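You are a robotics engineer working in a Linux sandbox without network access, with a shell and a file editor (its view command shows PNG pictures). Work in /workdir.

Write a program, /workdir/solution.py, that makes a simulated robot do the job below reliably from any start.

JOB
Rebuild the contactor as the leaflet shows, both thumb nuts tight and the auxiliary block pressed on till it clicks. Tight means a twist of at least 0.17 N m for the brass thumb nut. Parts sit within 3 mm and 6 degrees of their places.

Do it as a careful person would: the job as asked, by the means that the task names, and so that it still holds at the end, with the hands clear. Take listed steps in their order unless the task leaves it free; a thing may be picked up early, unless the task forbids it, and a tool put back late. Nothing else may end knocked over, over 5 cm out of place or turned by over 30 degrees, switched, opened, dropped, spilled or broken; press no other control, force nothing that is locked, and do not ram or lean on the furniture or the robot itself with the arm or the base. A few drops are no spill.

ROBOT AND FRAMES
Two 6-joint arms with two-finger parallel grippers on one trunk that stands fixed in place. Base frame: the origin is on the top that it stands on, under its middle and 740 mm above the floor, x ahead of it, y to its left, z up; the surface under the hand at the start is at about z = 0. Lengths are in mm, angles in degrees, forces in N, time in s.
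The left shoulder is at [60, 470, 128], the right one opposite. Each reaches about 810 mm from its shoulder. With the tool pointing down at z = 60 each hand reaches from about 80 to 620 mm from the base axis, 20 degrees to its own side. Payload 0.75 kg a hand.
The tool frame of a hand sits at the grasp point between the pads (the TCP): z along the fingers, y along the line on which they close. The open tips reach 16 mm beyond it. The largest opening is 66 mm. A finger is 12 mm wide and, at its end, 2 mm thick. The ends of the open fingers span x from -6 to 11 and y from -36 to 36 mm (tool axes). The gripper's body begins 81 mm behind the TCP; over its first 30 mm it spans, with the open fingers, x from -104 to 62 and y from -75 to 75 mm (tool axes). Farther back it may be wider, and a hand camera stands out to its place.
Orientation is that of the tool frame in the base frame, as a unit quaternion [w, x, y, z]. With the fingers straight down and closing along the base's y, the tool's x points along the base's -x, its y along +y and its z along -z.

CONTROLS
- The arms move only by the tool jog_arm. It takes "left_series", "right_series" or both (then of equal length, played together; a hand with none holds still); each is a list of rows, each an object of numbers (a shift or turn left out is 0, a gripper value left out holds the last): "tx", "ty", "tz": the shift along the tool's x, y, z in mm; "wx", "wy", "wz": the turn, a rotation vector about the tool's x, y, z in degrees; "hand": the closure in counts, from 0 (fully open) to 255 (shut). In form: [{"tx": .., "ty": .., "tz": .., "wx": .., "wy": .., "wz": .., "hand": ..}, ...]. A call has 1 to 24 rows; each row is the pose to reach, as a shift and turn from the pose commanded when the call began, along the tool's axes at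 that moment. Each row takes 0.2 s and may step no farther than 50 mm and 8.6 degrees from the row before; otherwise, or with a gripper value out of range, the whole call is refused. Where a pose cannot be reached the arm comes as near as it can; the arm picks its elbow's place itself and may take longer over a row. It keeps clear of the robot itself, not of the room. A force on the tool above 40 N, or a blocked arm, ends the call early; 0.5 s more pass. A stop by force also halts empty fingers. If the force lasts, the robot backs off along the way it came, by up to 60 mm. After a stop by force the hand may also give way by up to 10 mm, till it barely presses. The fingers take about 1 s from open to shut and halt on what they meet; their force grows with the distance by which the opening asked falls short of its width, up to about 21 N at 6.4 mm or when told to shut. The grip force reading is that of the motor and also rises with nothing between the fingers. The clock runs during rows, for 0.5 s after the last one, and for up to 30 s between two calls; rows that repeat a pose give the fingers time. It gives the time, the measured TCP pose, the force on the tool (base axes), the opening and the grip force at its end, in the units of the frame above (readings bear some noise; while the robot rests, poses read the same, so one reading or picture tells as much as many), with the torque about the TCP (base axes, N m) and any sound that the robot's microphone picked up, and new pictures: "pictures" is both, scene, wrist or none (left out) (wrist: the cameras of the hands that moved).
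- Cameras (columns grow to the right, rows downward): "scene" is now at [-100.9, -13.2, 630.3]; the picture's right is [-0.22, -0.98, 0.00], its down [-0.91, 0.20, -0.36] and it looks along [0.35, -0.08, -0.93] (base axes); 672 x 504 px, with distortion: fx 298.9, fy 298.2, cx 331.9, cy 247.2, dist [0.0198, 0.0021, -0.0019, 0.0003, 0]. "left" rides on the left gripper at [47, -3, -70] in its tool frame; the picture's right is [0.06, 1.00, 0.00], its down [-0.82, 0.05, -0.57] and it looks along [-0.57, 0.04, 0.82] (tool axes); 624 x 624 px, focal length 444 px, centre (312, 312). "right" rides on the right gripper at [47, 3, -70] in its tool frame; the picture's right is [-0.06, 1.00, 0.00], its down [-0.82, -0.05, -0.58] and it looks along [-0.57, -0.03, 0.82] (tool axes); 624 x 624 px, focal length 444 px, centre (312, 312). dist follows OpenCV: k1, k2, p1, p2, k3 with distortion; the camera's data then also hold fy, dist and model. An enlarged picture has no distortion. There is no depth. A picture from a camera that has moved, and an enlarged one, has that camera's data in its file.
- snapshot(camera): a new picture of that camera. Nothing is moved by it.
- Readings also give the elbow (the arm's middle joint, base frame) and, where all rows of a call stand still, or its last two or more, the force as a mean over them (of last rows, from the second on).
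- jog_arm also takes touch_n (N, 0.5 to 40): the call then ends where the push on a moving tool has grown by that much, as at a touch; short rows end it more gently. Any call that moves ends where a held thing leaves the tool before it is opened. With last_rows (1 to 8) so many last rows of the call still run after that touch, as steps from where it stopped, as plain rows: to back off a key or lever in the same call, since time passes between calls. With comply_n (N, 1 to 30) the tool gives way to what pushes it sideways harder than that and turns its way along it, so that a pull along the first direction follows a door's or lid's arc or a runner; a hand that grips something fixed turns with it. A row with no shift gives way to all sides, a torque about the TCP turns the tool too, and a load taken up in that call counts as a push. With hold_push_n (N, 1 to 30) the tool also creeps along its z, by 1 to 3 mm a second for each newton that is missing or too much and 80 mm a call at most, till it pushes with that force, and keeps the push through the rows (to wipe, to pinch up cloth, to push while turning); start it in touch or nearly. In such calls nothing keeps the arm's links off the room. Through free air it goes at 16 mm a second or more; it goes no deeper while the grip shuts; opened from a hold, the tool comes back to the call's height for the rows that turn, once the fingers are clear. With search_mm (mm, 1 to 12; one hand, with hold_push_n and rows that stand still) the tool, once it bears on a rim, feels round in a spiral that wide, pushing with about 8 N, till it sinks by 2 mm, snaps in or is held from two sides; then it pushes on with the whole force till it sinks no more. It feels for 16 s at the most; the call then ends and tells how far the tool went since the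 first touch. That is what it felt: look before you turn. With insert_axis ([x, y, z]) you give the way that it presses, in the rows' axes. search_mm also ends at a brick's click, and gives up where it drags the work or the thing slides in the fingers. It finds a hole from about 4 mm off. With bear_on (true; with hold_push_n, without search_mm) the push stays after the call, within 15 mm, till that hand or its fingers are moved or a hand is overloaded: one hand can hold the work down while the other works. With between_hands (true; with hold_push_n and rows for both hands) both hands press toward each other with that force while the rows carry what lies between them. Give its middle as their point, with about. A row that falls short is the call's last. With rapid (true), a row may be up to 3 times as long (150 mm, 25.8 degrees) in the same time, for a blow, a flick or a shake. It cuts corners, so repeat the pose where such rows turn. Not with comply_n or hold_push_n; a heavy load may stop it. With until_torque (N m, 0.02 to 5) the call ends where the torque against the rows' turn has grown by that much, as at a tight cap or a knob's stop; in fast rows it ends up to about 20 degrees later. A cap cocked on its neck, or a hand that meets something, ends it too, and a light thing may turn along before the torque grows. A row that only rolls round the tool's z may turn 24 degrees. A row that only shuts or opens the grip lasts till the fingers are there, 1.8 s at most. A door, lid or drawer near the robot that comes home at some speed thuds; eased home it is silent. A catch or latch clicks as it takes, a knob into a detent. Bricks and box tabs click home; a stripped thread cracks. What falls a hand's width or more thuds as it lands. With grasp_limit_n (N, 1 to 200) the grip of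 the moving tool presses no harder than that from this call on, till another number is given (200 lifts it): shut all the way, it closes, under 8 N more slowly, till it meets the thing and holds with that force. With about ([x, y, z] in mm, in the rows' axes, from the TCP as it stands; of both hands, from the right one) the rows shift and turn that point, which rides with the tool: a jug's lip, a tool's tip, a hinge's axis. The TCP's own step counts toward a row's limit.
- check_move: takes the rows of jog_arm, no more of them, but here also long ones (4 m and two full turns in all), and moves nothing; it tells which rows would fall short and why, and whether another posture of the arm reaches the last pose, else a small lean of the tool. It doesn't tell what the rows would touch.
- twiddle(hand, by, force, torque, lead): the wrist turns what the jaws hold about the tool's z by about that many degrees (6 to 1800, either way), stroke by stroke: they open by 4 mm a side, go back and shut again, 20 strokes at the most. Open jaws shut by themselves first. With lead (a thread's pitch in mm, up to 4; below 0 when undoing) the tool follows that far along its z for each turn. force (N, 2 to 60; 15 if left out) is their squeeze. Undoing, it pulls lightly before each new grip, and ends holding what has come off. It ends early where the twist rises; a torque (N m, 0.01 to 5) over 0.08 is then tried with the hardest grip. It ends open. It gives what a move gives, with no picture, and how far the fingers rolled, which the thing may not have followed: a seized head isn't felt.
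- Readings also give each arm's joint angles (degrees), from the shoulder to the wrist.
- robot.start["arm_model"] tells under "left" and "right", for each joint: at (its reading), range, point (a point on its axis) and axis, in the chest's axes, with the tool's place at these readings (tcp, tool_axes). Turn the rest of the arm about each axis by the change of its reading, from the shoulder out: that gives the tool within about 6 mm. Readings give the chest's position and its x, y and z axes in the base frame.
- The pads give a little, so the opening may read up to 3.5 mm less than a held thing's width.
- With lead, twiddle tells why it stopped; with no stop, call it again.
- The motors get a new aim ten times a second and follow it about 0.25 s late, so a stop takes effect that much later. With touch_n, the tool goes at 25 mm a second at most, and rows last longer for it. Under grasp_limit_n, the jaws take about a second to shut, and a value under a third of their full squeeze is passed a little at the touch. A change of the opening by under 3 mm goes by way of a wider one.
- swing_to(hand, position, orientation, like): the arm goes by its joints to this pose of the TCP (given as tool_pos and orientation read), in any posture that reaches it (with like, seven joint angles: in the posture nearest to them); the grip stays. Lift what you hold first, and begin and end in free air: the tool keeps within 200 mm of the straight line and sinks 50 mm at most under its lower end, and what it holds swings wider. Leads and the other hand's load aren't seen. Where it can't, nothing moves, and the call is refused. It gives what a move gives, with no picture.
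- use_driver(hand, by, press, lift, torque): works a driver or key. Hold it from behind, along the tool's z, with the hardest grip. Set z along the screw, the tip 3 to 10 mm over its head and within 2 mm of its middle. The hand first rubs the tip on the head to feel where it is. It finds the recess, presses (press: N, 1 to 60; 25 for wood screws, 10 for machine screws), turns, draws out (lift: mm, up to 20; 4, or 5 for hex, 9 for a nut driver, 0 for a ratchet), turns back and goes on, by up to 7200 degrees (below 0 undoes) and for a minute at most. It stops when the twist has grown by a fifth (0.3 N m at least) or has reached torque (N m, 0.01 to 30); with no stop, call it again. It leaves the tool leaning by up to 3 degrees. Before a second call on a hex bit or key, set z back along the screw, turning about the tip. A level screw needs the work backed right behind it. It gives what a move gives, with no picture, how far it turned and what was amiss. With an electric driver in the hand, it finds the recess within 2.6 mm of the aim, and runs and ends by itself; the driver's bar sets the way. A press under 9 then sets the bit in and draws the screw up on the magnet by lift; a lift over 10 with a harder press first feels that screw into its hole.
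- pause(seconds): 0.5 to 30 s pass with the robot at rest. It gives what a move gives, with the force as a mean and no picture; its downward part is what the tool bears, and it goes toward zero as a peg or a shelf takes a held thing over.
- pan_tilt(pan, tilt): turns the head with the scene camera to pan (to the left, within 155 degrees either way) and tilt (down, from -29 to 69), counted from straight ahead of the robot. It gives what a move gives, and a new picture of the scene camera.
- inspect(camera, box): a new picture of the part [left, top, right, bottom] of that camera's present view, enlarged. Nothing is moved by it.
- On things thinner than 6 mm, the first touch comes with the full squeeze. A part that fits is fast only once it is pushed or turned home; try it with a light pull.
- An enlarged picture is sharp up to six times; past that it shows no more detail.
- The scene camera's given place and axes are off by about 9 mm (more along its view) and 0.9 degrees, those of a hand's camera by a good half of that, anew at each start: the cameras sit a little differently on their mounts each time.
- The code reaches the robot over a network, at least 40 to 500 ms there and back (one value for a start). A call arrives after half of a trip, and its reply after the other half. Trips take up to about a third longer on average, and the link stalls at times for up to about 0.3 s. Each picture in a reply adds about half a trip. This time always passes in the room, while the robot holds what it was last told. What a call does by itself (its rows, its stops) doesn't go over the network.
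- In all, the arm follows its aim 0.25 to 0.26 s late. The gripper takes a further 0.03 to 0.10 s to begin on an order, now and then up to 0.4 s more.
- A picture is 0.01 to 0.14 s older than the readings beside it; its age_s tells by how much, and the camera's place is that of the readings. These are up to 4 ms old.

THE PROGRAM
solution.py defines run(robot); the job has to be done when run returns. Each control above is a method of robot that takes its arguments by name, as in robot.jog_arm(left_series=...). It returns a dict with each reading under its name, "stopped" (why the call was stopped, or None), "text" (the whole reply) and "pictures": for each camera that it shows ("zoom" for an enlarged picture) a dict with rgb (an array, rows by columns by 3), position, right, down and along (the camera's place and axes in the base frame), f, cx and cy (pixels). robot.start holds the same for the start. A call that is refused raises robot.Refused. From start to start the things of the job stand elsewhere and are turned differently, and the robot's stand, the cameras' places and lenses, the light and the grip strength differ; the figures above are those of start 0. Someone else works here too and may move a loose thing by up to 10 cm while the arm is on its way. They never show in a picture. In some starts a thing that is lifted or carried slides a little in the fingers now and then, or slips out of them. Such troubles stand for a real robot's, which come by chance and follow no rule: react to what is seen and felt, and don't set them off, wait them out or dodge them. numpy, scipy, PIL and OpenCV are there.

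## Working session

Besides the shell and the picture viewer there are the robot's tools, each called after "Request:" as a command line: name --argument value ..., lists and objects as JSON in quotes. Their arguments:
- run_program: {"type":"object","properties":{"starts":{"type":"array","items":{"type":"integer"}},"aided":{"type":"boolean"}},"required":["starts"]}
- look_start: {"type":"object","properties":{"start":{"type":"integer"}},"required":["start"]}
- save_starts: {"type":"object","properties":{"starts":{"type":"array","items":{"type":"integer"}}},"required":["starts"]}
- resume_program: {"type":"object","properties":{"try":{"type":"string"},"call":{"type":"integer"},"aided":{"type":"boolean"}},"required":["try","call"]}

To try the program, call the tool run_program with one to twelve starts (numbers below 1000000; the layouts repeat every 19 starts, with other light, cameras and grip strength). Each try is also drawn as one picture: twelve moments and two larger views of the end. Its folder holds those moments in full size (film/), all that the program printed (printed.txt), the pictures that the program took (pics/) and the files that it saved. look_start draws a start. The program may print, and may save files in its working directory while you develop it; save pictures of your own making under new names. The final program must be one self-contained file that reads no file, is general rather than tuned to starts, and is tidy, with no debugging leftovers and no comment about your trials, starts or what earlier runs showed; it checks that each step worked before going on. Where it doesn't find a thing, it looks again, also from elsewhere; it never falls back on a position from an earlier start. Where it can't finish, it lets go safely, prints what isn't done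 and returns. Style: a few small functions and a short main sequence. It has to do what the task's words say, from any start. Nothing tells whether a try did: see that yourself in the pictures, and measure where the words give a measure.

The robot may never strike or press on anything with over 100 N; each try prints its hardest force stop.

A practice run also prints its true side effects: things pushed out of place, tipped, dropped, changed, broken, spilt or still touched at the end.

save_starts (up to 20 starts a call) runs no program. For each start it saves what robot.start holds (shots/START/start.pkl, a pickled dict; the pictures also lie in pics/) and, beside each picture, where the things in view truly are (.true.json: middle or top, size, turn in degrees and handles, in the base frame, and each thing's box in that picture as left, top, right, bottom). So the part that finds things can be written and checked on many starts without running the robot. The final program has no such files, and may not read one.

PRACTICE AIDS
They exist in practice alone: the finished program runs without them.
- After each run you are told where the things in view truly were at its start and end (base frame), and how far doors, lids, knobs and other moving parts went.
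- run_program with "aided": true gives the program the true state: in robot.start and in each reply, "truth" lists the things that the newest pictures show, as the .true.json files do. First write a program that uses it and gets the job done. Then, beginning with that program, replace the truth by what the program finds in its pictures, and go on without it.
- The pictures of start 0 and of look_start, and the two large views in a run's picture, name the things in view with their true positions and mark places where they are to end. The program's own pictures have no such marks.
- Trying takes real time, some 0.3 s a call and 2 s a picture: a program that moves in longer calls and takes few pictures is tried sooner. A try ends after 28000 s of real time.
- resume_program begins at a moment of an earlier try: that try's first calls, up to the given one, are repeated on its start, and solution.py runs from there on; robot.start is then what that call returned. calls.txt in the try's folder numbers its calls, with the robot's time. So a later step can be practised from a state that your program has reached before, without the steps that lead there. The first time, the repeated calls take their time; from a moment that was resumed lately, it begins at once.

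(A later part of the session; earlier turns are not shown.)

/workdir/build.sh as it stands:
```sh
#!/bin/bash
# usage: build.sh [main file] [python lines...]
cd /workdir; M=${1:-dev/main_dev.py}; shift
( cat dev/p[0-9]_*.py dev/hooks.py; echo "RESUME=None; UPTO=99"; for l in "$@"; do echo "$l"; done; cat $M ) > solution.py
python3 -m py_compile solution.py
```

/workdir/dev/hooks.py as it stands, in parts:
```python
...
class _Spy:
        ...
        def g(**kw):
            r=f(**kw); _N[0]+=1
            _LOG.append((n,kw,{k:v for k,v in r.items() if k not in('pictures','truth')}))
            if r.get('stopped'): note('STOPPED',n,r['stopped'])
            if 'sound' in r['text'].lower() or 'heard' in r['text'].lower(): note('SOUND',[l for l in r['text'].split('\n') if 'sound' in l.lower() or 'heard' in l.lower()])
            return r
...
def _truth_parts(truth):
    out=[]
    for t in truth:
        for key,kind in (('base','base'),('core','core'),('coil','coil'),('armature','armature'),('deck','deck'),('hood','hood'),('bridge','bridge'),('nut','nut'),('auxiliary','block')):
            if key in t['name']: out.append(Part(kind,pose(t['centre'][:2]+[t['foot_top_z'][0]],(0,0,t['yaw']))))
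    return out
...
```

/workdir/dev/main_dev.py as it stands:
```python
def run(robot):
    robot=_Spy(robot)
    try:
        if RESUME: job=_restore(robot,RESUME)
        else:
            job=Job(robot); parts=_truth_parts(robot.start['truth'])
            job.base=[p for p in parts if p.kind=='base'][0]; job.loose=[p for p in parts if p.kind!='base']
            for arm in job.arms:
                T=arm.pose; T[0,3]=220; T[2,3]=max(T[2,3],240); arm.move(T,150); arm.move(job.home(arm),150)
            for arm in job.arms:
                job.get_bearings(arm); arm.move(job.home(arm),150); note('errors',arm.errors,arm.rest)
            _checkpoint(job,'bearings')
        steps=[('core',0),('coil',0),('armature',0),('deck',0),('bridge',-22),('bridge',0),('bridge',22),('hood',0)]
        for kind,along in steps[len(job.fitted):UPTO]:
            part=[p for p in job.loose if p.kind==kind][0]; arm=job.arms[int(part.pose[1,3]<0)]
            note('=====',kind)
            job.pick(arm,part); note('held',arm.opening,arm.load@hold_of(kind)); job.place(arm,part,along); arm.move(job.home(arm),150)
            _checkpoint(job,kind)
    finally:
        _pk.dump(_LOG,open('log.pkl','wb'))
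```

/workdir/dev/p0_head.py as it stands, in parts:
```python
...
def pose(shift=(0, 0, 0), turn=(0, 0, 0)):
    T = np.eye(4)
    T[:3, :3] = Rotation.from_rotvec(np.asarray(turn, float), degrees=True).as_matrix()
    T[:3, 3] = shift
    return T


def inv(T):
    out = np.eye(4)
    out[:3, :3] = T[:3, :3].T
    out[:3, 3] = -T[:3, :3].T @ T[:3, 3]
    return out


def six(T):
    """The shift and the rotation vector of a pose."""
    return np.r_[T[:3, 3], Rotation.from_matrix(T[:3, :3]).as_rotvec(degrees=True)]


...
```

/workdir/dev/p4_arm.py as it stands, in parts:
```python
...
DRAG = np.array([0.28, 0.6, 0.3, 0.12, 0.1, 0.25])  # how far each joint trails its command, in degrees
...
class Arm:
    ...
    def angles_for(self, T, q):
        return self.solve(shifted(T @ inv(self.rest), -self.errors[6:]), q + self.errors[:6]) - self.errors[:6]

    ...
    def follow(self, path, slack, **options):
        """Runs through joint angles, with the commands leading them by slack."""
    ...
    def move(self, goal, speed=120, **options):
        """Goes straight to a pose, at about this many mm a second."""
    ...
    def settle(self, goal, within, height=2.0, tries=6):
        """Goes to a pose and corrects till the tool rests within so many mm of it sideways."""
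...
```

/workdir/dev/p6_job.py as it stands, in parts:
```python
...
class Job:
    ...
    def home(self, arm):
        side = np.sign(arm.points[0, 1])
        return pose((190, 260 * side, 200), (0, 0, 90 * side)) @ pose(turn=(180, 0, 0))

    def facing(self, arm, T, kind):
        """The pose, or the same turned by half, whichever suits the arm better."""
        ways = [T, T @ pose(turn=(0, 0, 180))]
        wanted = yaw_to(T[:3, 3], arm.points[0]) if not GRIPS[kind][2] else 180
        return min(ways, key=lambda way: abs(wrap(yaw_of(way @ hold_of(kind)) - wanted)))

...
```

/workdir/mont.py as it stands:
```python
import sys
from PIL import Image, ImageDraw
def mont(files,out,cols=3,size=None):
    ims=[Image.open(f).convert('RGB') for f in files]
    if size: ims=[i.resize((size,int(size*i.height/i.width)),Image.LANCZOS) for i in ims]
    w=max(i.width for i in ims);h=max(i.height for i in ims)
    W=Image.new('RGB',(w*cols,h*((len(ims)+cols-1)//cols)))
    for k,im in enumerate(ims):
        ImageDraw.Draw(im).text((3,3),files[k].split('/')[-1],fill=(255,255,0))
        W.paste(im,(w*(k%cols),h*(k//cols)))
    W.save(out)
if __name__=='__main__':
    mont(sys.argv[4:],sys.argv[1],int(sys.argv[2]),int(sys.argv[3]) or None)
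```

Request:
run_program --starts '[1]' --aided true

```text
start 1: the program ran to its end; ended at 268 s after 208 calls; force stops 0; side effects: none; picture: runs/008_start1/film.png
truly, at the start (base frame, mm): contactor base middle [142.0, -1.0, 57.0], turned -71.0 degrees; iron core middle [-7.0, 213.0, 28.0], turned -86.0 degrees; yellow coil middle [65.0, 204.0, 21.0], turned -100.0 degrees; red armature middle [141.0, 215.0, 31.0], turned -96.0 degrees; brown contact deck middle [32.0, -191.0, 16.0], turned -106.0 degrees; grey arc hood middle [117.0, -220.0, 25.0], turned -113.0 degrees; copper contact bridge middle [-4.0, 309.0, 15.0], turned -87.0 degrees; copper contact bridge middle [68.0, 307.0, 15.0], turned -104.0 degrees; copper contact bridge middle [140.0, 305.0, 15.0], turned -83.0 degrees; brass thumb nut middle [-3.0, -287.0, 18.0], turned -109.0 degrees; brass thumb nut middle [56.0, -307.0, 18.0], turned -109.0 degrees; white auxiliary block middle [134.0, -325.0, 27.0], turned -101.0 degrees; contactor leaflet middle [372.0, 110.0, 133.0], turned -89.0 degrees; magnet board middle [66.0, 259.0, 5.0], turned -92.0 degrees; housing board middle [86.0, -243.0, 9.0], turned -109.0 degrees
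truly, at the end (base frame, mm): contactor base middle [142.0, -1.0, 57.0], turned -71.0 degrees; iron core middle [141.0, -1.0, 31.0], turned -71.0 degrees; yellow coil middle [141.0, -1.0, 36.0], turned -71.0 degrees; red armature middle [141.0, -1.0, 74.0], turned -71.0 degrees; brown contact deck middle [32.0, -191.0, 16.0], turned -106.0 degrees; grey arc hood middle [117.0, -220.0, 25.0], turned -113.0 degrees; copper contact bridge middle [-4.0, 309.0, 15.0], turned -87.0 degrees; copper contact bridge middle [68.0, 307.0, 15.0], turned -104.0 degrees; copper contact bridge middle [140.0, 305.0, 15.0], turned -83.0 degrees; brass thumb nut middle [-3.0, -287.0, 18.0], turned -109.0 degrees; brass thumb nut middle [56.0, -307.0, 18.0], turned -109.0 degrees; white auxiliary block middle [134.0, -325.0, 27.0], turned -101.0 degrees; housing board middle [86.0, -243.0, 9.0], turned -109.0 degrees; magnet board middle [66.0, 259.0, 5.0], turned -92.0 degrees; contactor leaflet middle [372.0, 110.0, 133.0], turned -89.0 degrees
  0.01  0.94  0.43 -1.46 -0.26] sd [0.03 0.06 0.05 0.2  0.08 0.06] 0.1s
 140    fit base 0.65 [-0.04  0.22  0.36 -0.04 -0.22 -0.11] sd [0.03 0.02 0.02 0.02 0.03 0.02] 0.1s
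 140 seen [ 0.32 -0.18 -0.16  0.51 -1.28  0.13]
 145    fit base 0.84 [-0.75 -0.4  -0.15  0.12  0.09  0.16] sd [0.03 0.02 0.06 0.03 0.04 0.02] 0.2s
 145    fit coil 0.72 [-0.34 -0.01 -0.52 -0.61  1.29 -0.19] sd [0.24 0.25 0.26 0.75 0.63 0.14] 0.1s
 145 seated [-0.01 -0.19 -0.69 -0.1   0.01 -0.05] 0.72
 146 CHECKPOINT coil
 146 ===== armature
 150    fit armature 0.73 [-1.18 -0.35  0.09 -0.1  -0.4   0.2 ] sd [0.07 0.06 0.16 0.2  0.13 0.06] 0.1s
 152    fit armature 0.73 [-0.25  0.    0.08  0.03 -0.31 -0.11] sd [0.05 0.05 0.09 0.13 0.1  0.05] 0.1s
 159    fit armature 0.67 [-0.79 -0.27  0.39  0.1  -0.42 -0.56] sd [0.04 0.07 0.07 0.15 0.09 0.07] 0.1s
 159 held 12.4 [-1.16  0.43 -0.61  0.27  0.6   0.24]
 164    fit armature 0.67 [ 0.04  0.15  0.02  0.26  0.01 -0.06] sd [0.04 0.07 0.07 0.14 0.09 0.07] 0.1s
 164    fit base 0.87 [ 0.14  0.05  0.4   0.13  0.28 -0.24] sd [0.06 0.02 0.1  0.03 0.05 0.03] 0.1s
 179    fit armature 0.61 [ 0.04 -0.21  0.1  -0.38  0.07  0.2 ] sd [0.05 0.07 0.07 0.14 0.09 0.07] 0.1s
 179    fit base 0.79 [ 0.25  0.47 -0.06 -0.07  0.06  0.08] sd [0.06 0.02 0.05 0.02 0.04 0.02] 0.2s
 187 hover [ 0.44 -0.84 22.14 -0.26 -0.27  0.15]
 188 peck [-1.99  0.26 18.23  0.24  0.41 -0.07] [ 0.1 -0.2  7.6]
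 189    fit armature 0.62 [-0.72  0.03 -0.02  0.12  2.06  0.15] sd [0.04 0.07 0.07 0.14 0.1  0.07] 0.1s
 189    fit base 0.75 [-0.14  0.4  -0.3   0.07 -0.08  0.07] sd [0.05 0.02 0.05 0.02 0.03 0.02] 0.2s
 189 seen [-2.86  0.59 18.41  0.42  2.39  0.01]
 197 hover [ 2.17 -0.55 21.54 -0.1  -0.49  0.15]
 198 peck [ 0.17 -0.05 13.63  0.01 -0.25 -0.05] [ 0.6 -0.8  0.5]
 199 down [-0.56  0.04  3.18  0.03  0.07 -0.04] [-0.6 -0.3 12.8]
 200 down [-0.91  0.08  3.12  0.2   0.79 -0.1 ] [ 0.5  3.4 16.8]
 201 down [-0.98 -0.07  3.1   0.12  0.87 -0.01] [-2.7 16.2 27.6]
 202    fit armature 0.56 [ 0.3  -0.03  0.27 -0.14 -0.65  0.01] sd [0.05 0.07 0.07 0.15 0.09 0.08] 0.1s
 202    fit base 0.74 [ 0.    0.02  0.28 -0.04  0.09  0.01] sd [0.05 0.02 0.04 0.01 0.03 0.02] 0.3s
 202 seen [-0.6  -0.05  3.09 -0.06  0.32 -0.  ]
 207    fit base 0.85 [-0.06 -0.95  0.19  0.08 -0.12 -0.02] sd [0.05 0.02 0.07 0.03 0.05 0.02] 0.2s
 207    fit armature 0.66 [ 0.47  0.27 -0.65 -0.04  0.34 -0.01] sd [0.1  0.1  0.23 0.31 0.19 0.09] 0.1s
 207 seated [-0.13  0.23  2.44 -0.1   0.66 -0.02] 0.66
 208 CHECKPOINT armature
```

```bash
cd /workdir; sed 's/  */ /g' runs/008_start1/printed.txt | cut -c1-110 | head -75; ls runs/008_start1/fits/*.jpg | xargs -n1 basename | tr '\n' ' '
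```

```text
 0 fit fingers 0.75 [-6.46 3.05 8.74 -0.83 -0.55 -0.24] sd [0.03 0.02 0.07 0.05 0.05 0.03] 0.2s
 0 fit fingers 0.89 [-3.51 -0.42 4.35 0.45 -0.2 0.33] sd [0.02 0.02 0.05 0.03 0.04 0.03] 0.2s
 6 fit base 0.9 [ 8.55 6.83 -5.37 2.51 -0.67 1.9 ] sd [0.03 0.03 0.09 0.03 0.05 0.02] 0.3s
 8 fit base 0.87 [ 0.3 -0.67 -0.23 -0.32 -0.14 0.07] sd [0.03 0.02 0.06 0.03 0.03 0.03] 0.2s
 10 fit base 0.8 [ 0.01 1.24 0.34 0.57 0.1 -0.04] sd [0.03 0.03 0.07 0.03 0.03 0.02] 0.2s
 11 errors [-0.43 -0.5 -0.19 2.55 0.99 -2.45 6.05 4.61 0.51] [ 0.21 0.06 0.53 0.23 -0.17 -0.01]
 13 fit base 0.86 [-2.36 -4.07 0.11 -1.41 0.24 -4.5 ] sd [0.03 0.03 0.08 0.04 0.07 0.02] 0.3s
 15 fit base 0.83 [ 0.6 0.73 -0.19 0.34 -0.03 -0.04] sd [0.05 0.03 0.08 0.03 0.04 0.03] 0.2s
 17 fit base 0.85 [-0.8 -1.04 -0.27 -0.5 0.39 0.05] sd [0.02 0.03 0.06 0.03 0.02 0.02] 0.2s
 18 errors [ 0.21 -0.08 0.12 -1.38 -0.49 -4.25 -1.33 -1.05 -0.08] [-0.05 0.08 0.08 0.31 0.06 0.04]
 18 CHECKPOINT bearings
 18 ===== core
 23 fit core 0.8 [ 1.18 -1.16 -1.52 0.1 0.33 0.62] sd [0.1 0.05 0.11 0.1 0.2 0.1 ] 0.2s
 25 fit core 0.72 [ 0.52 -0.13 0.22 0.03 0.57 -0.06] sd [0.07 0.04 0.07 0.09 0.14 0.08] 0.1s
 31 fit core 0.67 [-0.16 -0.21 0.91 0.28 1.04 0.2 ] sd [0.06 0.04 0.05 0.09 0.12 0.07] 0.1s
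 31 held 13.8 [ 0.04 0.61 -0.26 1.17 0.28 0.55]
 36 fit core 0.71 [ 0.12 0.45 -3.27 0.71 -0.21 0.23] sd [0.05 0.03 0.06 0.09 0.12 0.07] 0.2s
 36 fit base 0.77 [ 2.12 -0.12 -0.23 -0.03 -1.23 -0.1 ] sd [0.03 0.03 0.08 0.04 0.03 0.03] 0.1s
 50 fit core 0.51 [ 0.24 0.09 0.05 0.08 -0.48 0.17] sd [0.07 0.05 0.07 0.1 0.14 0.09] 0.1s
 50 fit base 0.69 [ 0.17 0.67 -0.21 -0.14 0.09 0.1 ] sd [0.02 0.02 0.02 0.03 0.03 0.02] 0.2s
 53 hover [-0.32 -0.13 10.4 -0.06 0.09 -0. ]
 54 peck [-3.75 -0.67 6.78 0.13 0.76 0.5 ] [-1.4 0.6 6. ]
 55 fit core 0.43 [-0.24 0.06 0.05 0.04 0.42 -0.25] sd [0.09 0.07 0.07 0.13 0.18 0.1 ] 0.2s
 55 fit base 0.64 [-0.16 -0.11 -0.22 -0.05 -0.03 0.06] sd [0.02 0.02 0.04 0.03 0.04 0.02] 0.2s
 55 seen [-4.07 -0.74 6.85 0.13 1.16 0.2 ]
 57 hover [ 0.21 -0.03 11.15 -0.04 -0.21 0.14]
 58 peck [-1.16 1.08 6.26 0.09 -0.11 -0.08] [-0.7 2.2 10.9]
 59 fit core 0.45 [-0.11 0.07 0.01 0.19 0.21 0.01] sd [0.09 0.09 0.07 0.17 0.18 0.1 ] 0.2s
 59 fit base 0.64 [ 0.04 0.14 0.4 -0.06 0.05 0.01] sd [0.02 0.02 0.03 0.03 0.03 0.02] 0.2s
 59 seen [-1.2 1.31 5.87 0.22 0.15 -0.08]
 65 hover [-0.22 0.2 9.33 -0.01 0.18 0.02]
 66 peck [-1.32 -0.35 5.74 0.11 0.29 0.07] [-1.1 -0.9 3.1]
 67 fit core 0.47 [ 0.09 -0.19 -0.03 -0.3 -0.2 0.09] sd [0.09 0.06 0.07 0.12 0.17 0.1 ] 0.2s
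 67 fit base 0.64 [ 0.09 -0.07 -0.16 0.1 -0.08 -0.12] sd [0.02 0.02 0.03 0.03 0.03 0.02] 0.2s
 67 seen [-1.04 -0.6 5.76 -0.08 0.01 0.27]
 75 hover [ 0.23 0.38 11.97 0.07 0.11 -0.11]
 76 peck [-1.61 0.89 5.93 0.24 0.66 -0.07] [ 0.2 -0.6 1.4]
 77 fit core 0.45 [ 0.06 -0.27 0.04 -0.47 -0.07 0.16] sd [0.08 0.07 0.07 0.13 0.16 0.09] 0.1s
 77 fit base 0.65 [ 0.09 -0.05 -0.06 -0.01 -0. 0.11] sd [0.02 0.02 0.03 0.03 0.03 0.02] 0.2s
 77 seen [-1.37 0.55 5.93 -0.24 0.59 -0.02]
 85 hover [-0.24 0.05 9.75 0.18 0.09 -0.07]
 86 peck [-0.65 -0.1 5.73 0.19 0.2 -0.04] [-1.2 -0.5 4.7]
 87 fit core 0.46 [ 0.03 0.04 -0.02 0.07 -0.05 0. ] sd [0.07 0.06 0.07 0.12 0.15 0.09] 0.2s
 87 fit base 0.65 [ 0.14 0.35 0.31 -0. 0.01 -0.1 ] sd [0.02 0.02 0.03 0.03 0.03 0.02] 0.2s
 87 seen [-0.48 0.29 5.3 0.25 0.15 0.07]
 94 hover [-0.31 -0.17 10.48 0.02 0.07 0.15]
 95 peck [-1.28 0.37 5.94 0.19 0.62 0.3 ] [-0.1 -1.1 2.7]
 96 fit core 0.44 [-0.16 0.43 0.06 0.59 0.29 -0.24] sd [0.1 0.08 0.07 0.15 0.19 0.11] 0.1s
 96 fit base 0.65 [-0.36 -0.44 -0.3 -0.04 0.01 0.01] sd [0.02 0.02 0.03 0.03 0.03 0.02] 0.2s
 96 seen [-1.67 0.43 6.09 0.74 0.92 0.05]
 100 hover [ 0.16 0.15 9.41 0.03 -0.04 0.26]
 101 peck [-0.06 0.51 2.5 -0.29 0.34 -0.16] [ 0.8 -1.4 -0.1]
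 102 down [ 0.07 0.28 0.53 -0.2 0.11 -0.38] [-0.8 3.8 5.3]
 103 fit core 0.43 [ 0.16 0.1 -0.04 0.21 -0.3 0.17] sd [0.11 0.08 0.07 0.14 0.21 0.13] 0.1s
 103 fit base 0.61 [ 0.03 0.2 0.06 -0.1 -0.02 -0.03] sd [0.03 0.02 0.04 0.04 0.05 0.02] 0.2s
 103 seen [ 0.25 0.6 0.43 -0.09 -0.22 -0.18]
 108 fit base 0.85 [-1.02 -0.3 0.2 0.19 0.03 0.01] sd [0.03 0.03 0.06 0.03 0.03 0.03] 0.1s
 108 fit core 0.7 [-0.18 0.21 0.4 0.6 0.3 0.28] sd [0.25 0.09 0.22 0.16 0.46 0.16] 0.0s
 108 seated [0.07 0.81 0.83 0.5 0.08 0.1 ] 0.7
 110 CHECKPOINT core
 110 ===== coil
 114 fit coil 0.68 [ 0.38 -1.15 -0.93 -0.07 -0.93 0.45] sd [0.05 0.11 0.14 0.31 0.15 0.09] 0.1s
 116 fit coil 0.62 [-0.83 0.26 0.18 -0.02 0.49 0.19] sd [0.03 0.1 0.11 0.29 0.12 0.08] 0.1s
 122 fit coil 0.59 [-0.91 -0.64 0.07 -1.04 1.25 0.1 ] sd [0.03 0.07 0.06 0.22 0.1 0.07] 0.2s
 122 held 47.3 [-0.65 0.16 1.16 -0.93 -1.02 -0.82]
 127 fit coil 0.58 [ 0.08 0.17 0.05 0.35 -0.08 -0.06] sd [0.03 0.07 0.06 0.22 0.11 0.07] 0.1s
 127 fit base 0.8 [-1.5 -0.28 0.13 0.51 0.57 0.08] sd [0.04 0.04 0.12 0.04 0.05 0.03] 0.1s
 134 fit coil 0.59 [-0.1 -0.19 0.08 -0.46 -0.04 0.08] sd [0.03 0.08 0.06 0.23 0.11 0.07] 0.1s
 134 fit base 0.78 [ 0.62 0.35 -0.36 -0.07 0.05 -0.08] sd [0.02 0.02 0.03 0.02 0.02 0.02] 0.1s
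 137 hover [ 0.26 0.04 26.83 -0.23 -0.04 0.04]
 138 peck [-0.23 -0. 19.33 0.23 0.32 0.07] [ 0.3 -2.4 0.6]
 139 down [-0.15 -0.47 -0.71 0.1 0.24 0.28] [ 0.3 -1.8 6. ]
 140 fit coil 0.7 [ 0.77 0.01 0.94 0.43 -1.46 -0.26] sd [0.03 0.06 0.05 0.2 0.08 0.06] 0.1s
 140 fit base 0.65 [-0.04 0.22 0.36 -0.04 -0.22 -0.11] sd [0.03 0.02 0.02 0.02 0.03 0.02] 0.1s
 140 seen [ 0.32 -0.18 -0.16 0.51 -1.28 0.13]
0000_1.jpg 0000_2.jpg 0006.jpg 0008.jpg 0010.jpg 0013.jpg 0015.jpg 0017.jpg 0023.jpg 0025.jpg 0031.jpg 0036.jpg 0050.jpg 0055.jpg 0059.jpg 0067.jpg 0077.jpg 0087.jpg 0096.jpg 0103.jpg 0108.jpg 0114.jpg 0116.jpg 0122.jpg 0127.jpg 0134.jpg 0140.jpg 0145.jpg 0150.jpg 0152.jpg 0159.jpg 0164.jpg 0179.jpg 0189.jpg 0202.jpg 0207.jpg 
```

View /workdir/runs/008_start1/film.png

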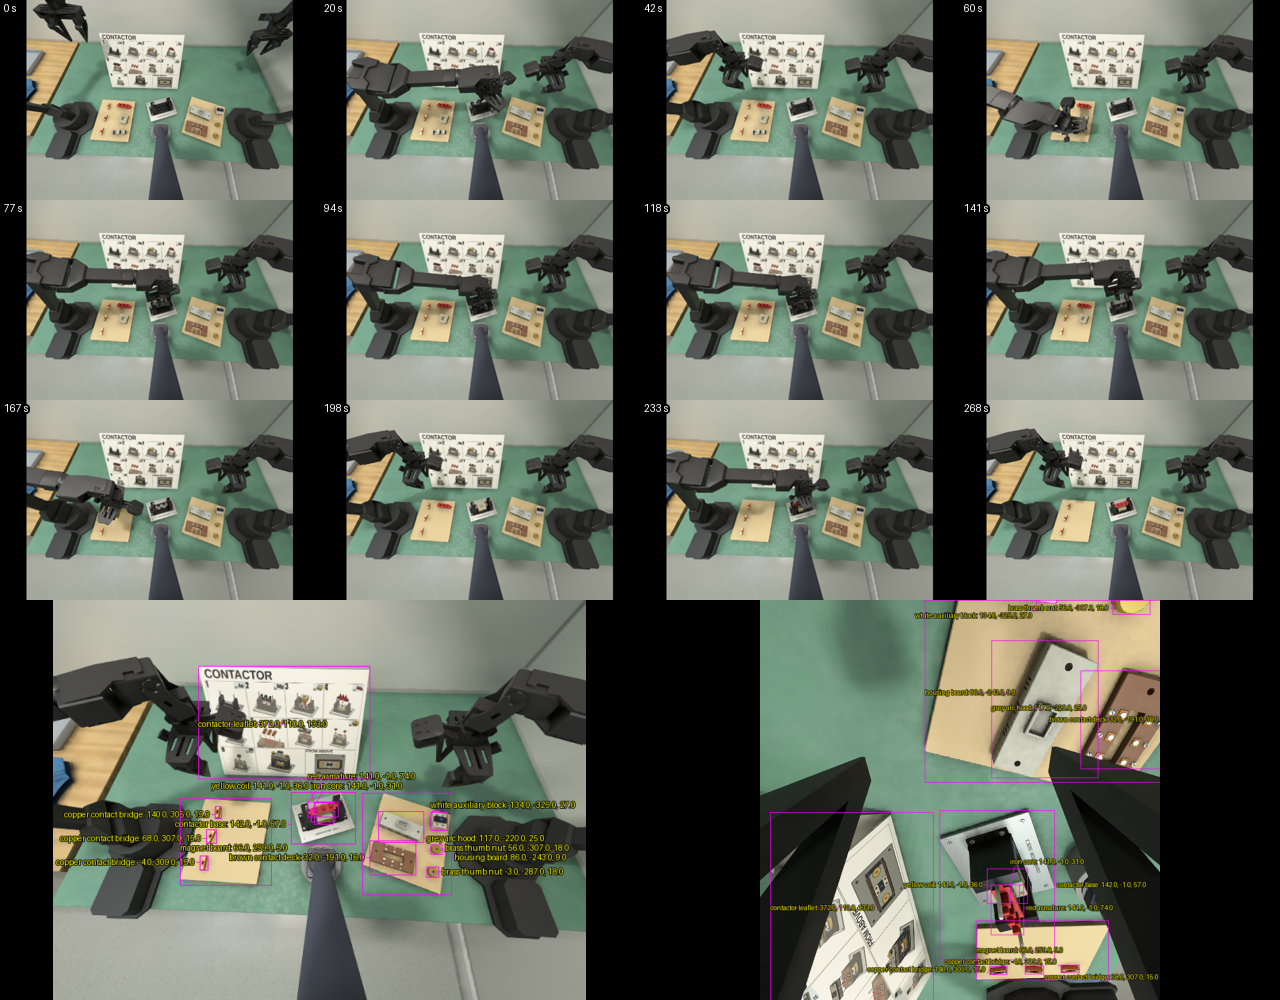

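```bash
cd /workdir; python3 mont.py /tmp/a.png 3 620 runs/008_start1/fits/{0031,0036,0055,0134,0179,0207}.jpg
```

```text
(no output)
```

View /tmp/a.png

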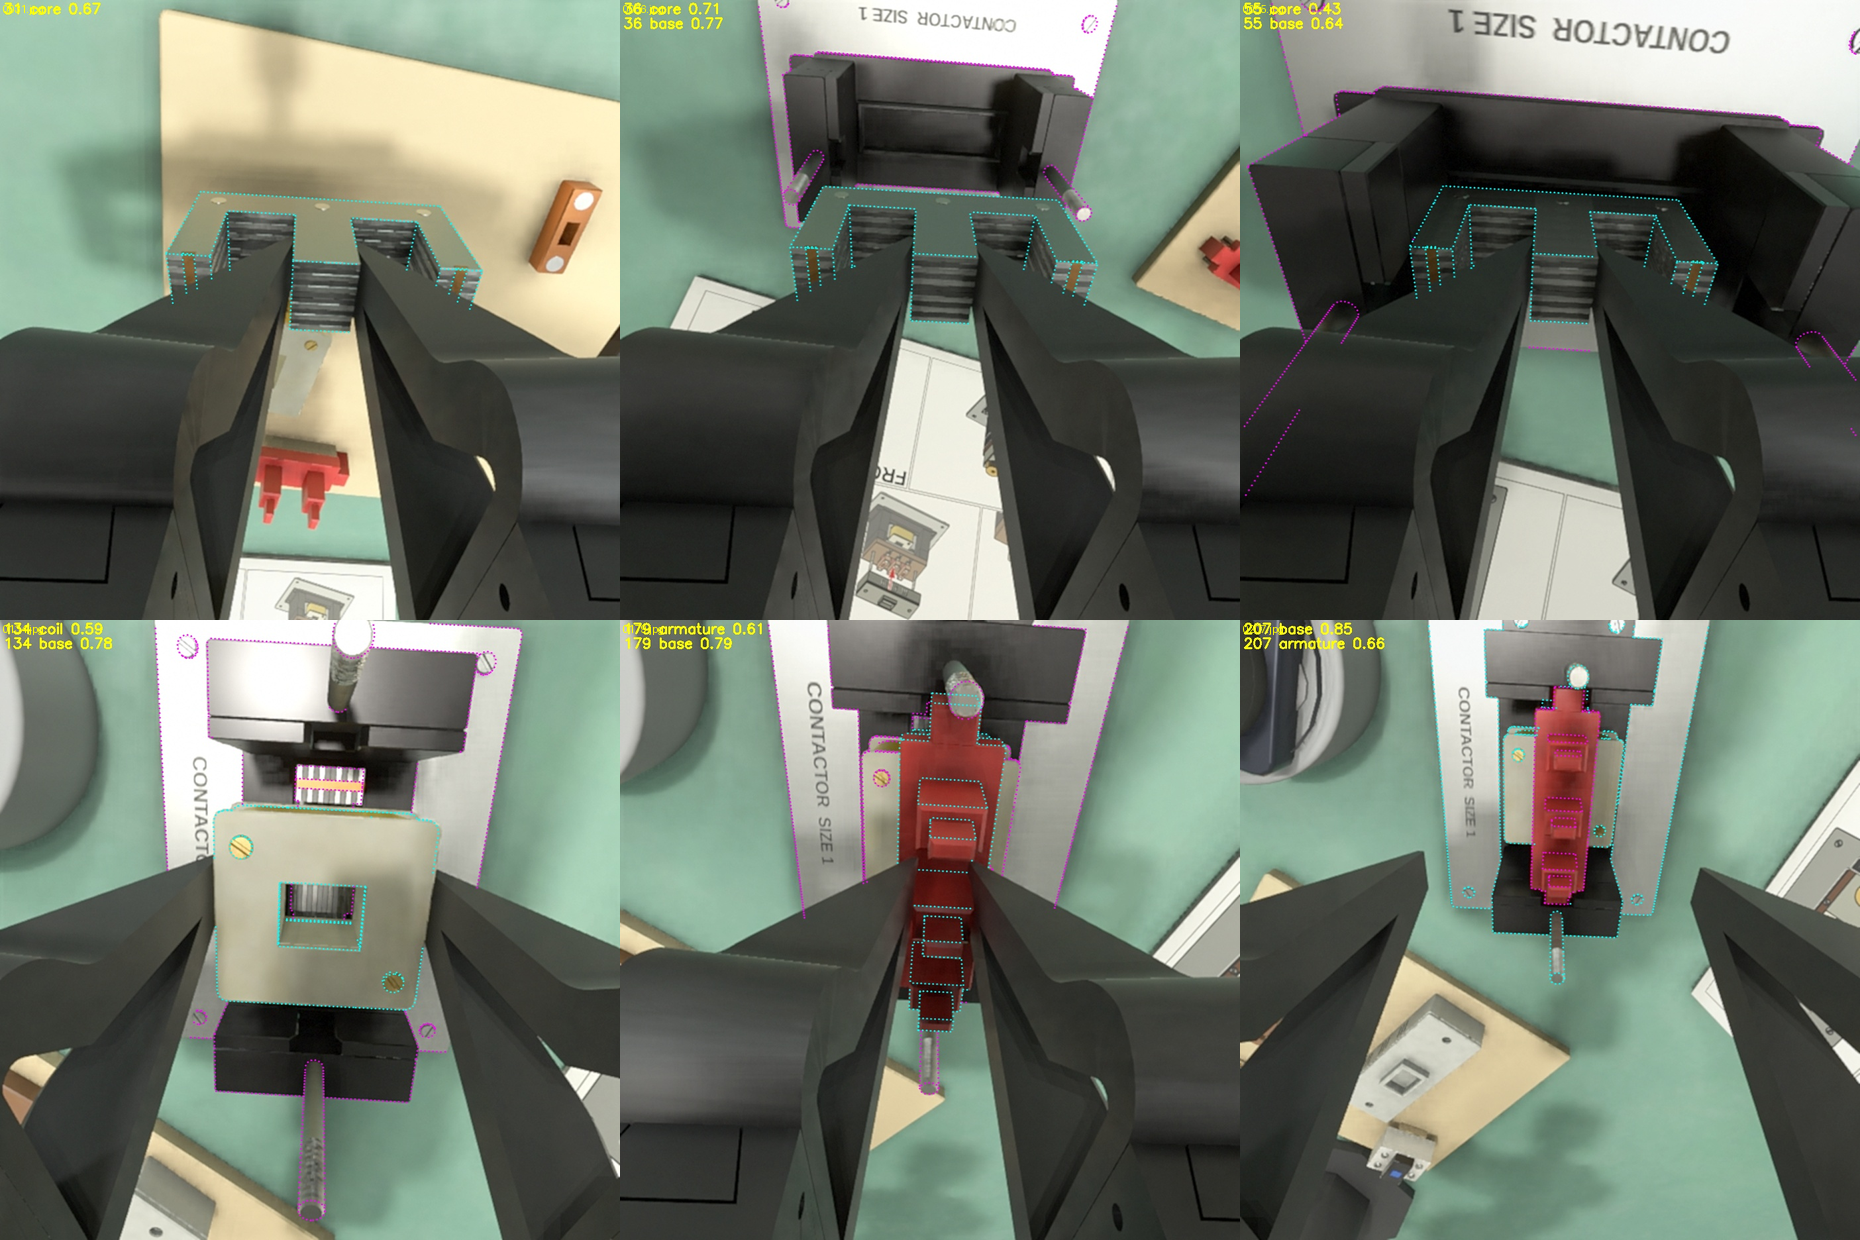

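```bash
cd /workdir; cat > dev/main_x1.py <<'EOF'
def run(robot):
    robot=_Spy(robot)
    try:
        job=Job(robot); parts=_truth_parts(robot.start['truth'])
        job.base=[p for p in parts if p.kind=='base'][0]; arm=job.arms[0]
        T=arm.pose; T[0,3]=220; T[2,3]=max(T[2,3],240); arm.move(T,150); arm.move(job.home(arm),150)
        B=job.facing(arm,job.base.pose,'deck')
        at=lambda z: B@pose((0,0,z),(180,0,0))
        def trial(label,drag,gain=1,rows=1,soft=None,dz=1.5,n=20):
            arm.move(at(175)); arm.settle(at(160),1); E=[]; z=160
            arm.slack=np.zeros(6) if False else arm.slack
            for k in range(n):
                z-=dz; step=arm.angles_for(at(z),arm.q)-arm.q
                if soft: slack=np.clip(arm.slack+drag*DRAG*step/soft,-np.maximum(drag*DRAG,abs(arm.slack)),np.maximum(drag*DRAG,abs(arm.slack)))
                else: slack=np.where((abs(step)>.04)&(drag*DRAG>0),np.sign(step)*np.maximum(drag*DRAG,np.sign(step)*arm.slack),arm.slack)
                q0=arm.q
                arm.follow([q0+gain*step*(i+1)/rows for i in range(rows)],slack)
                arm.slack=np.clip(q0+gain*step+slack-arm.q,-2*DRAG-.2,2*DRAG+.2)
                E.append(six(inv(at(z))@arm.pose))
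            E=np.array(E)[3:]; print(label,'mean',E.mean(0),'rms',np.sqrt((E**2).mean(0)),'in',np.mean(abs(E[:,:2]).max(1)<.5).round(2))
        one=np.ones(6)
        trial('full',one); trial('none',0*one); trial('none g.6',0*one,.6); trial('big only',np.array([0,1,1,0,0,0])); trial('soft',one,.7,soft=.3)
        trial('none rows4',0*one,.7,4); trial('none dz3',0*one,.7,2,dz=3,n=13)
    finally:
        _pk.dump(_LOG,open('log.pkl','wb'))
EOF
./build.sh dev/main_x1.py _SAVE=False
```

```text
(no output)
```

Request:
run_program --starts '[1,9]' --aided true

```text
start 1: the program ran to its end; ended at 154 s after 161 calls; force stops 0; side effects: none; picture: runs/009_start1/film.png
truly, at the start (base frame, mm): contactor base middle [142.0, -1.0, 57.0], turned -71.0 degrees; iron core middle [-7.0, 213.0, 28.0], turned -86.0 degrees; yellow coil middle [65.0, 204.0, 21.0], turned -100.0 degrees; red armature middle [141.0, 215.0, 31.0], turned -96.0 degrees; brown contact deck middle [32.0, -191.0, 16.0], turned -106.0 degrees; grey arc hood middle [117.0, -220.0, 25.0], turned -113.0 degrees; copper contact bridge middle [-4.0, 309.0, 15.0], turned -87.0 degrees; copper contact bridge middle [68.0, 307.0, 15.0], turned -104.0 degrees; copper contact bridge middle [140.0, 305.0, 15.0], turned -83.0 degrees; brass thumb nut middle [-3.0, -287.0, 18.0], turned -109.0 degrees; brass thumb nut middle [56.0, -307.0, 18.0], turned -109.0 degrees; white auxiliary block middle [134.0, -325.0, 27.0], turned -101.0 degrees; contactor leaflet middle [372.0, 110.0, 133.0], turned -89.0 degrees; magnet board middle [66.0, 259.0, 5.0], turned -92.0 degrees; housing board middle [86.0, -243.0, 9.0], turned -109.0 degrees
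truly, at the end (base frame, mm): contactor base middle [142.0, -1.0, 57.0], turned -71.0 degrees; iron core middle [-7.0, 213.0, 28.0], turned -86.0 degrees; yellow coil middle [65.0, 204.0, 21.0], turned -100.0 degrees; red armature middle [141.0, 215.0, 31.0], turned -96.0 degrees; brown contact deck middle [32.0, -191.0, 16.0], turned -106.0 degrees; grey arc hood middle [117.0, -220.0, 25.0], turned -113.0 degrees; copper contact bridge middle [-4.0, 309.0, 15.0], turned -87.0 degrees; copper contact bridge middle [68.0, 307.0, 15.0], turned -104.0 degrees; copper contact bridge middle [140.0, 305.0, 15.0], turned -83.0 degrees; brass thumb nut middle [-3.0, -287.0, 18.0], turned -109.0 degrees; brass thumb nut middle [56.0, -307.0, 18.0], turned -109.0 degrees; white auxiliary block middle [134.0, -325.0, 27.0], turned -101.0 degrees; contactor leaflet middle [372.0, 110.0, 133.0], turned -89.0 degrees; housing board middle [86.0, -243.0, 9.0], turned -109.0 degrees; magnet board middle [66.0, 259.0, 5.0], turned -92.0 degrees
   0    fit fingers 0.75 [-6.46  3.05  8.74 -0.83 -0.55 -0.24] sd [0.03 0.02 0.07 0.05 0.05 0.03] 0.1s
   0    fit fingers 0.89 [-3.51 -0.42  4.35  0.45 -0.2   0.33] sd [0.02 0.02 0.05 0.03 0.04 0.03] 0.1s
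full mean [ 0.03  0.21  1.29 -0.06  0.08 -0.1 ] rms [0.73 0.86 1.8  0.2  0.22 0.22] in 0.12
none mean [ 0.05 -0.21 -0.64  0.03 -0.07  0.07] rms [1.18 0.38 1.95 0.09 0.39 0.24] in 0.53
none g.6 mean [-0.08  0.15 -1.01 -0.    0.01 -0.05] rms [0.42 0.23 1.26 0.04 0.08 0.11] in 0.53
big only mean [ 0.2   0.26  0.18  0.    0.04 -0.06] rms [1.   0.65 1.39 0.09 0.23 0.19] in 0.24
soft mean [ 0.21  0.03 -0.29  0.01  0.05  0.02] rms [0.32 0.65 0.91 0.15 0.13 0.18] in 0.65
none rows4 mean [-0.1   0.25 -0.61  0.02 -0.01 -0.01] rms [0.65 0.7  1.08 0.16 0.17 0.3 ] in 0.12
none dz3 mean [-0.04 -0.09 -1.69 -0.01 -0.05 -0.02] rms [0.4  0.56 2.92 0.19 0.25 0.12] in 0.6

start 9: the program ran to its end; ended at 161 s after 161 calls; force stops 0; side effects: none; picture: runs/009_start9/film.png
truly, at the start (base frame, mm): contactor base middle [168.0, 44.0, 57.0], turned -80.0 degrees; iron core middle [23.0, 234.0, 28.0], turned -91.0 degrees; yellow coil middle [94.0, 218.0, 21.0], turned -105.0 degrees; red armature middle [171.0, 222.0, 31.0], turned -101.0 degrees; brown contact deck middle [55.0, -135.0, 16.0], turned -87.0 degrees; grey arc hood middle [145.0, -134.0, 25.0], turned -94.0 degrees; copper contact bridge middle [35.0, 329.0, 15.0], turned -92.0 degrees; copper contact bridge middle [106.0, 321.0, 15.0], turned -109.0 degrees; copper contact bridge middle [178.0, 312.0, 15.0], turned -88.0 degrees; brass thumb nut middle [54.0, -237.0, 18.0], turned -90.0 degrees; brass thumb nut middle [116.0, -236.0, 18.0], turned -90.0 degrees; white auxiliary block middle [196.0, -228.0, 27.0], turned -82.0 degrees; magnet board middle [101.0, 273.0, 5.0], turned -97.0 degrees; contactor leaflet middle [450.0, 78.0, 133.0], turned -103.0 degrees
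truly, at the end (base frame, mm): contactor base middle [168.0, 44.0, 57.0], turned -80.0 degrees; iron core middle [23.0, 234.0, 28.0], turned -91.0 degrees; yellow coil middle [94.0, 218.0, 21.0], turned -105.0 degrees; red armature middle [171.0, 222.0, 31.0], turned -101.0 degrees; brown contact deck middle [55.0, -135.0, 16.0], turned -87.0 degrees; grey arc hood middle [145.0, -134.0, 25.0], turned -94.0 degrees; copper contact bridge middle [35.0, 329.0, 15.0], turned -92.0 degrees; copper contact bridge middle [106.0, 321.0, 15.0], turned -109.0 degrees; copper contact bridge middle [178.0, 312.0, 15.0], turned -88.0 degrees; brass thumb nut middle [54.0, -237.0, 18.0], turned -90.0 degrees; brass thumb nut middle [116.0, -236.0, 18.0], turned -90.0 degrees; white auxiliary block middle [196.0, -228.0, 27.0], turned -82.0 degrees; housing board middle [123.0, -166.0, 9.0], turned -90.0 degrees; magnet board middle [101.0, 273.0, 5.0], turned -97.0 degrees; contactor leaflet middle [450.0, 78.0, 133.0], turned -103.0 degrees
   0    fit fingers 0.97 [ 1.77  5.15 -3.94 -1.38  0.36 -0.23] sd [0.01 0.01 0.04 0.03 0.04 0.02] 0.2s
   0    fit fingers 0.98 [-0.28  3.52 -1.92 -0.06  0.32 -0.4 ] sd [0.01 0.01 0.04 0.03 0.04 0.02] 0.2s
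full mean [-0.05 -0.15  0.72  0.06  0.08  0.01] rms [1.01 0.51 1.52 0.18 0.29 0.15] in 0.35
none mean [-0.05  0.06  0.16 -0.    0.01  0.02] rms [0.66 0.63 0.88 0.13 0.22 0.25] in 0.47
none g.6 mean [ 0.   -0.16 -1.84 -0.   -0.11  0.01] rms [0.64 0.23 2.27 0.07 0.26 0.1 ] in 0.65
big only mean [ 0.47 -0.2   0.72  0.    0.13  0.01] rms [0.77 0.51 1.24 0.12 0.27 0.13] in 0.29
soft mean [ 0.35 -0.25  0.05  0.02  0.1   0.02] rms [0.54 0.91 0.79 0.14 0.18 0.19] in 0.29
none rows4 mean [-0.03 -0.12 -0.71  0.01  0.    0.01] rms [0.47 0.57 1.39 0.09 0.13 0.14] in 0.47
none dz3 mean [-0.04 -0.6  -1.14 -0.03  0.05  0.06] rms [0.63 1.26 1.54 0.23 0.27 0.09] in 0.0
```

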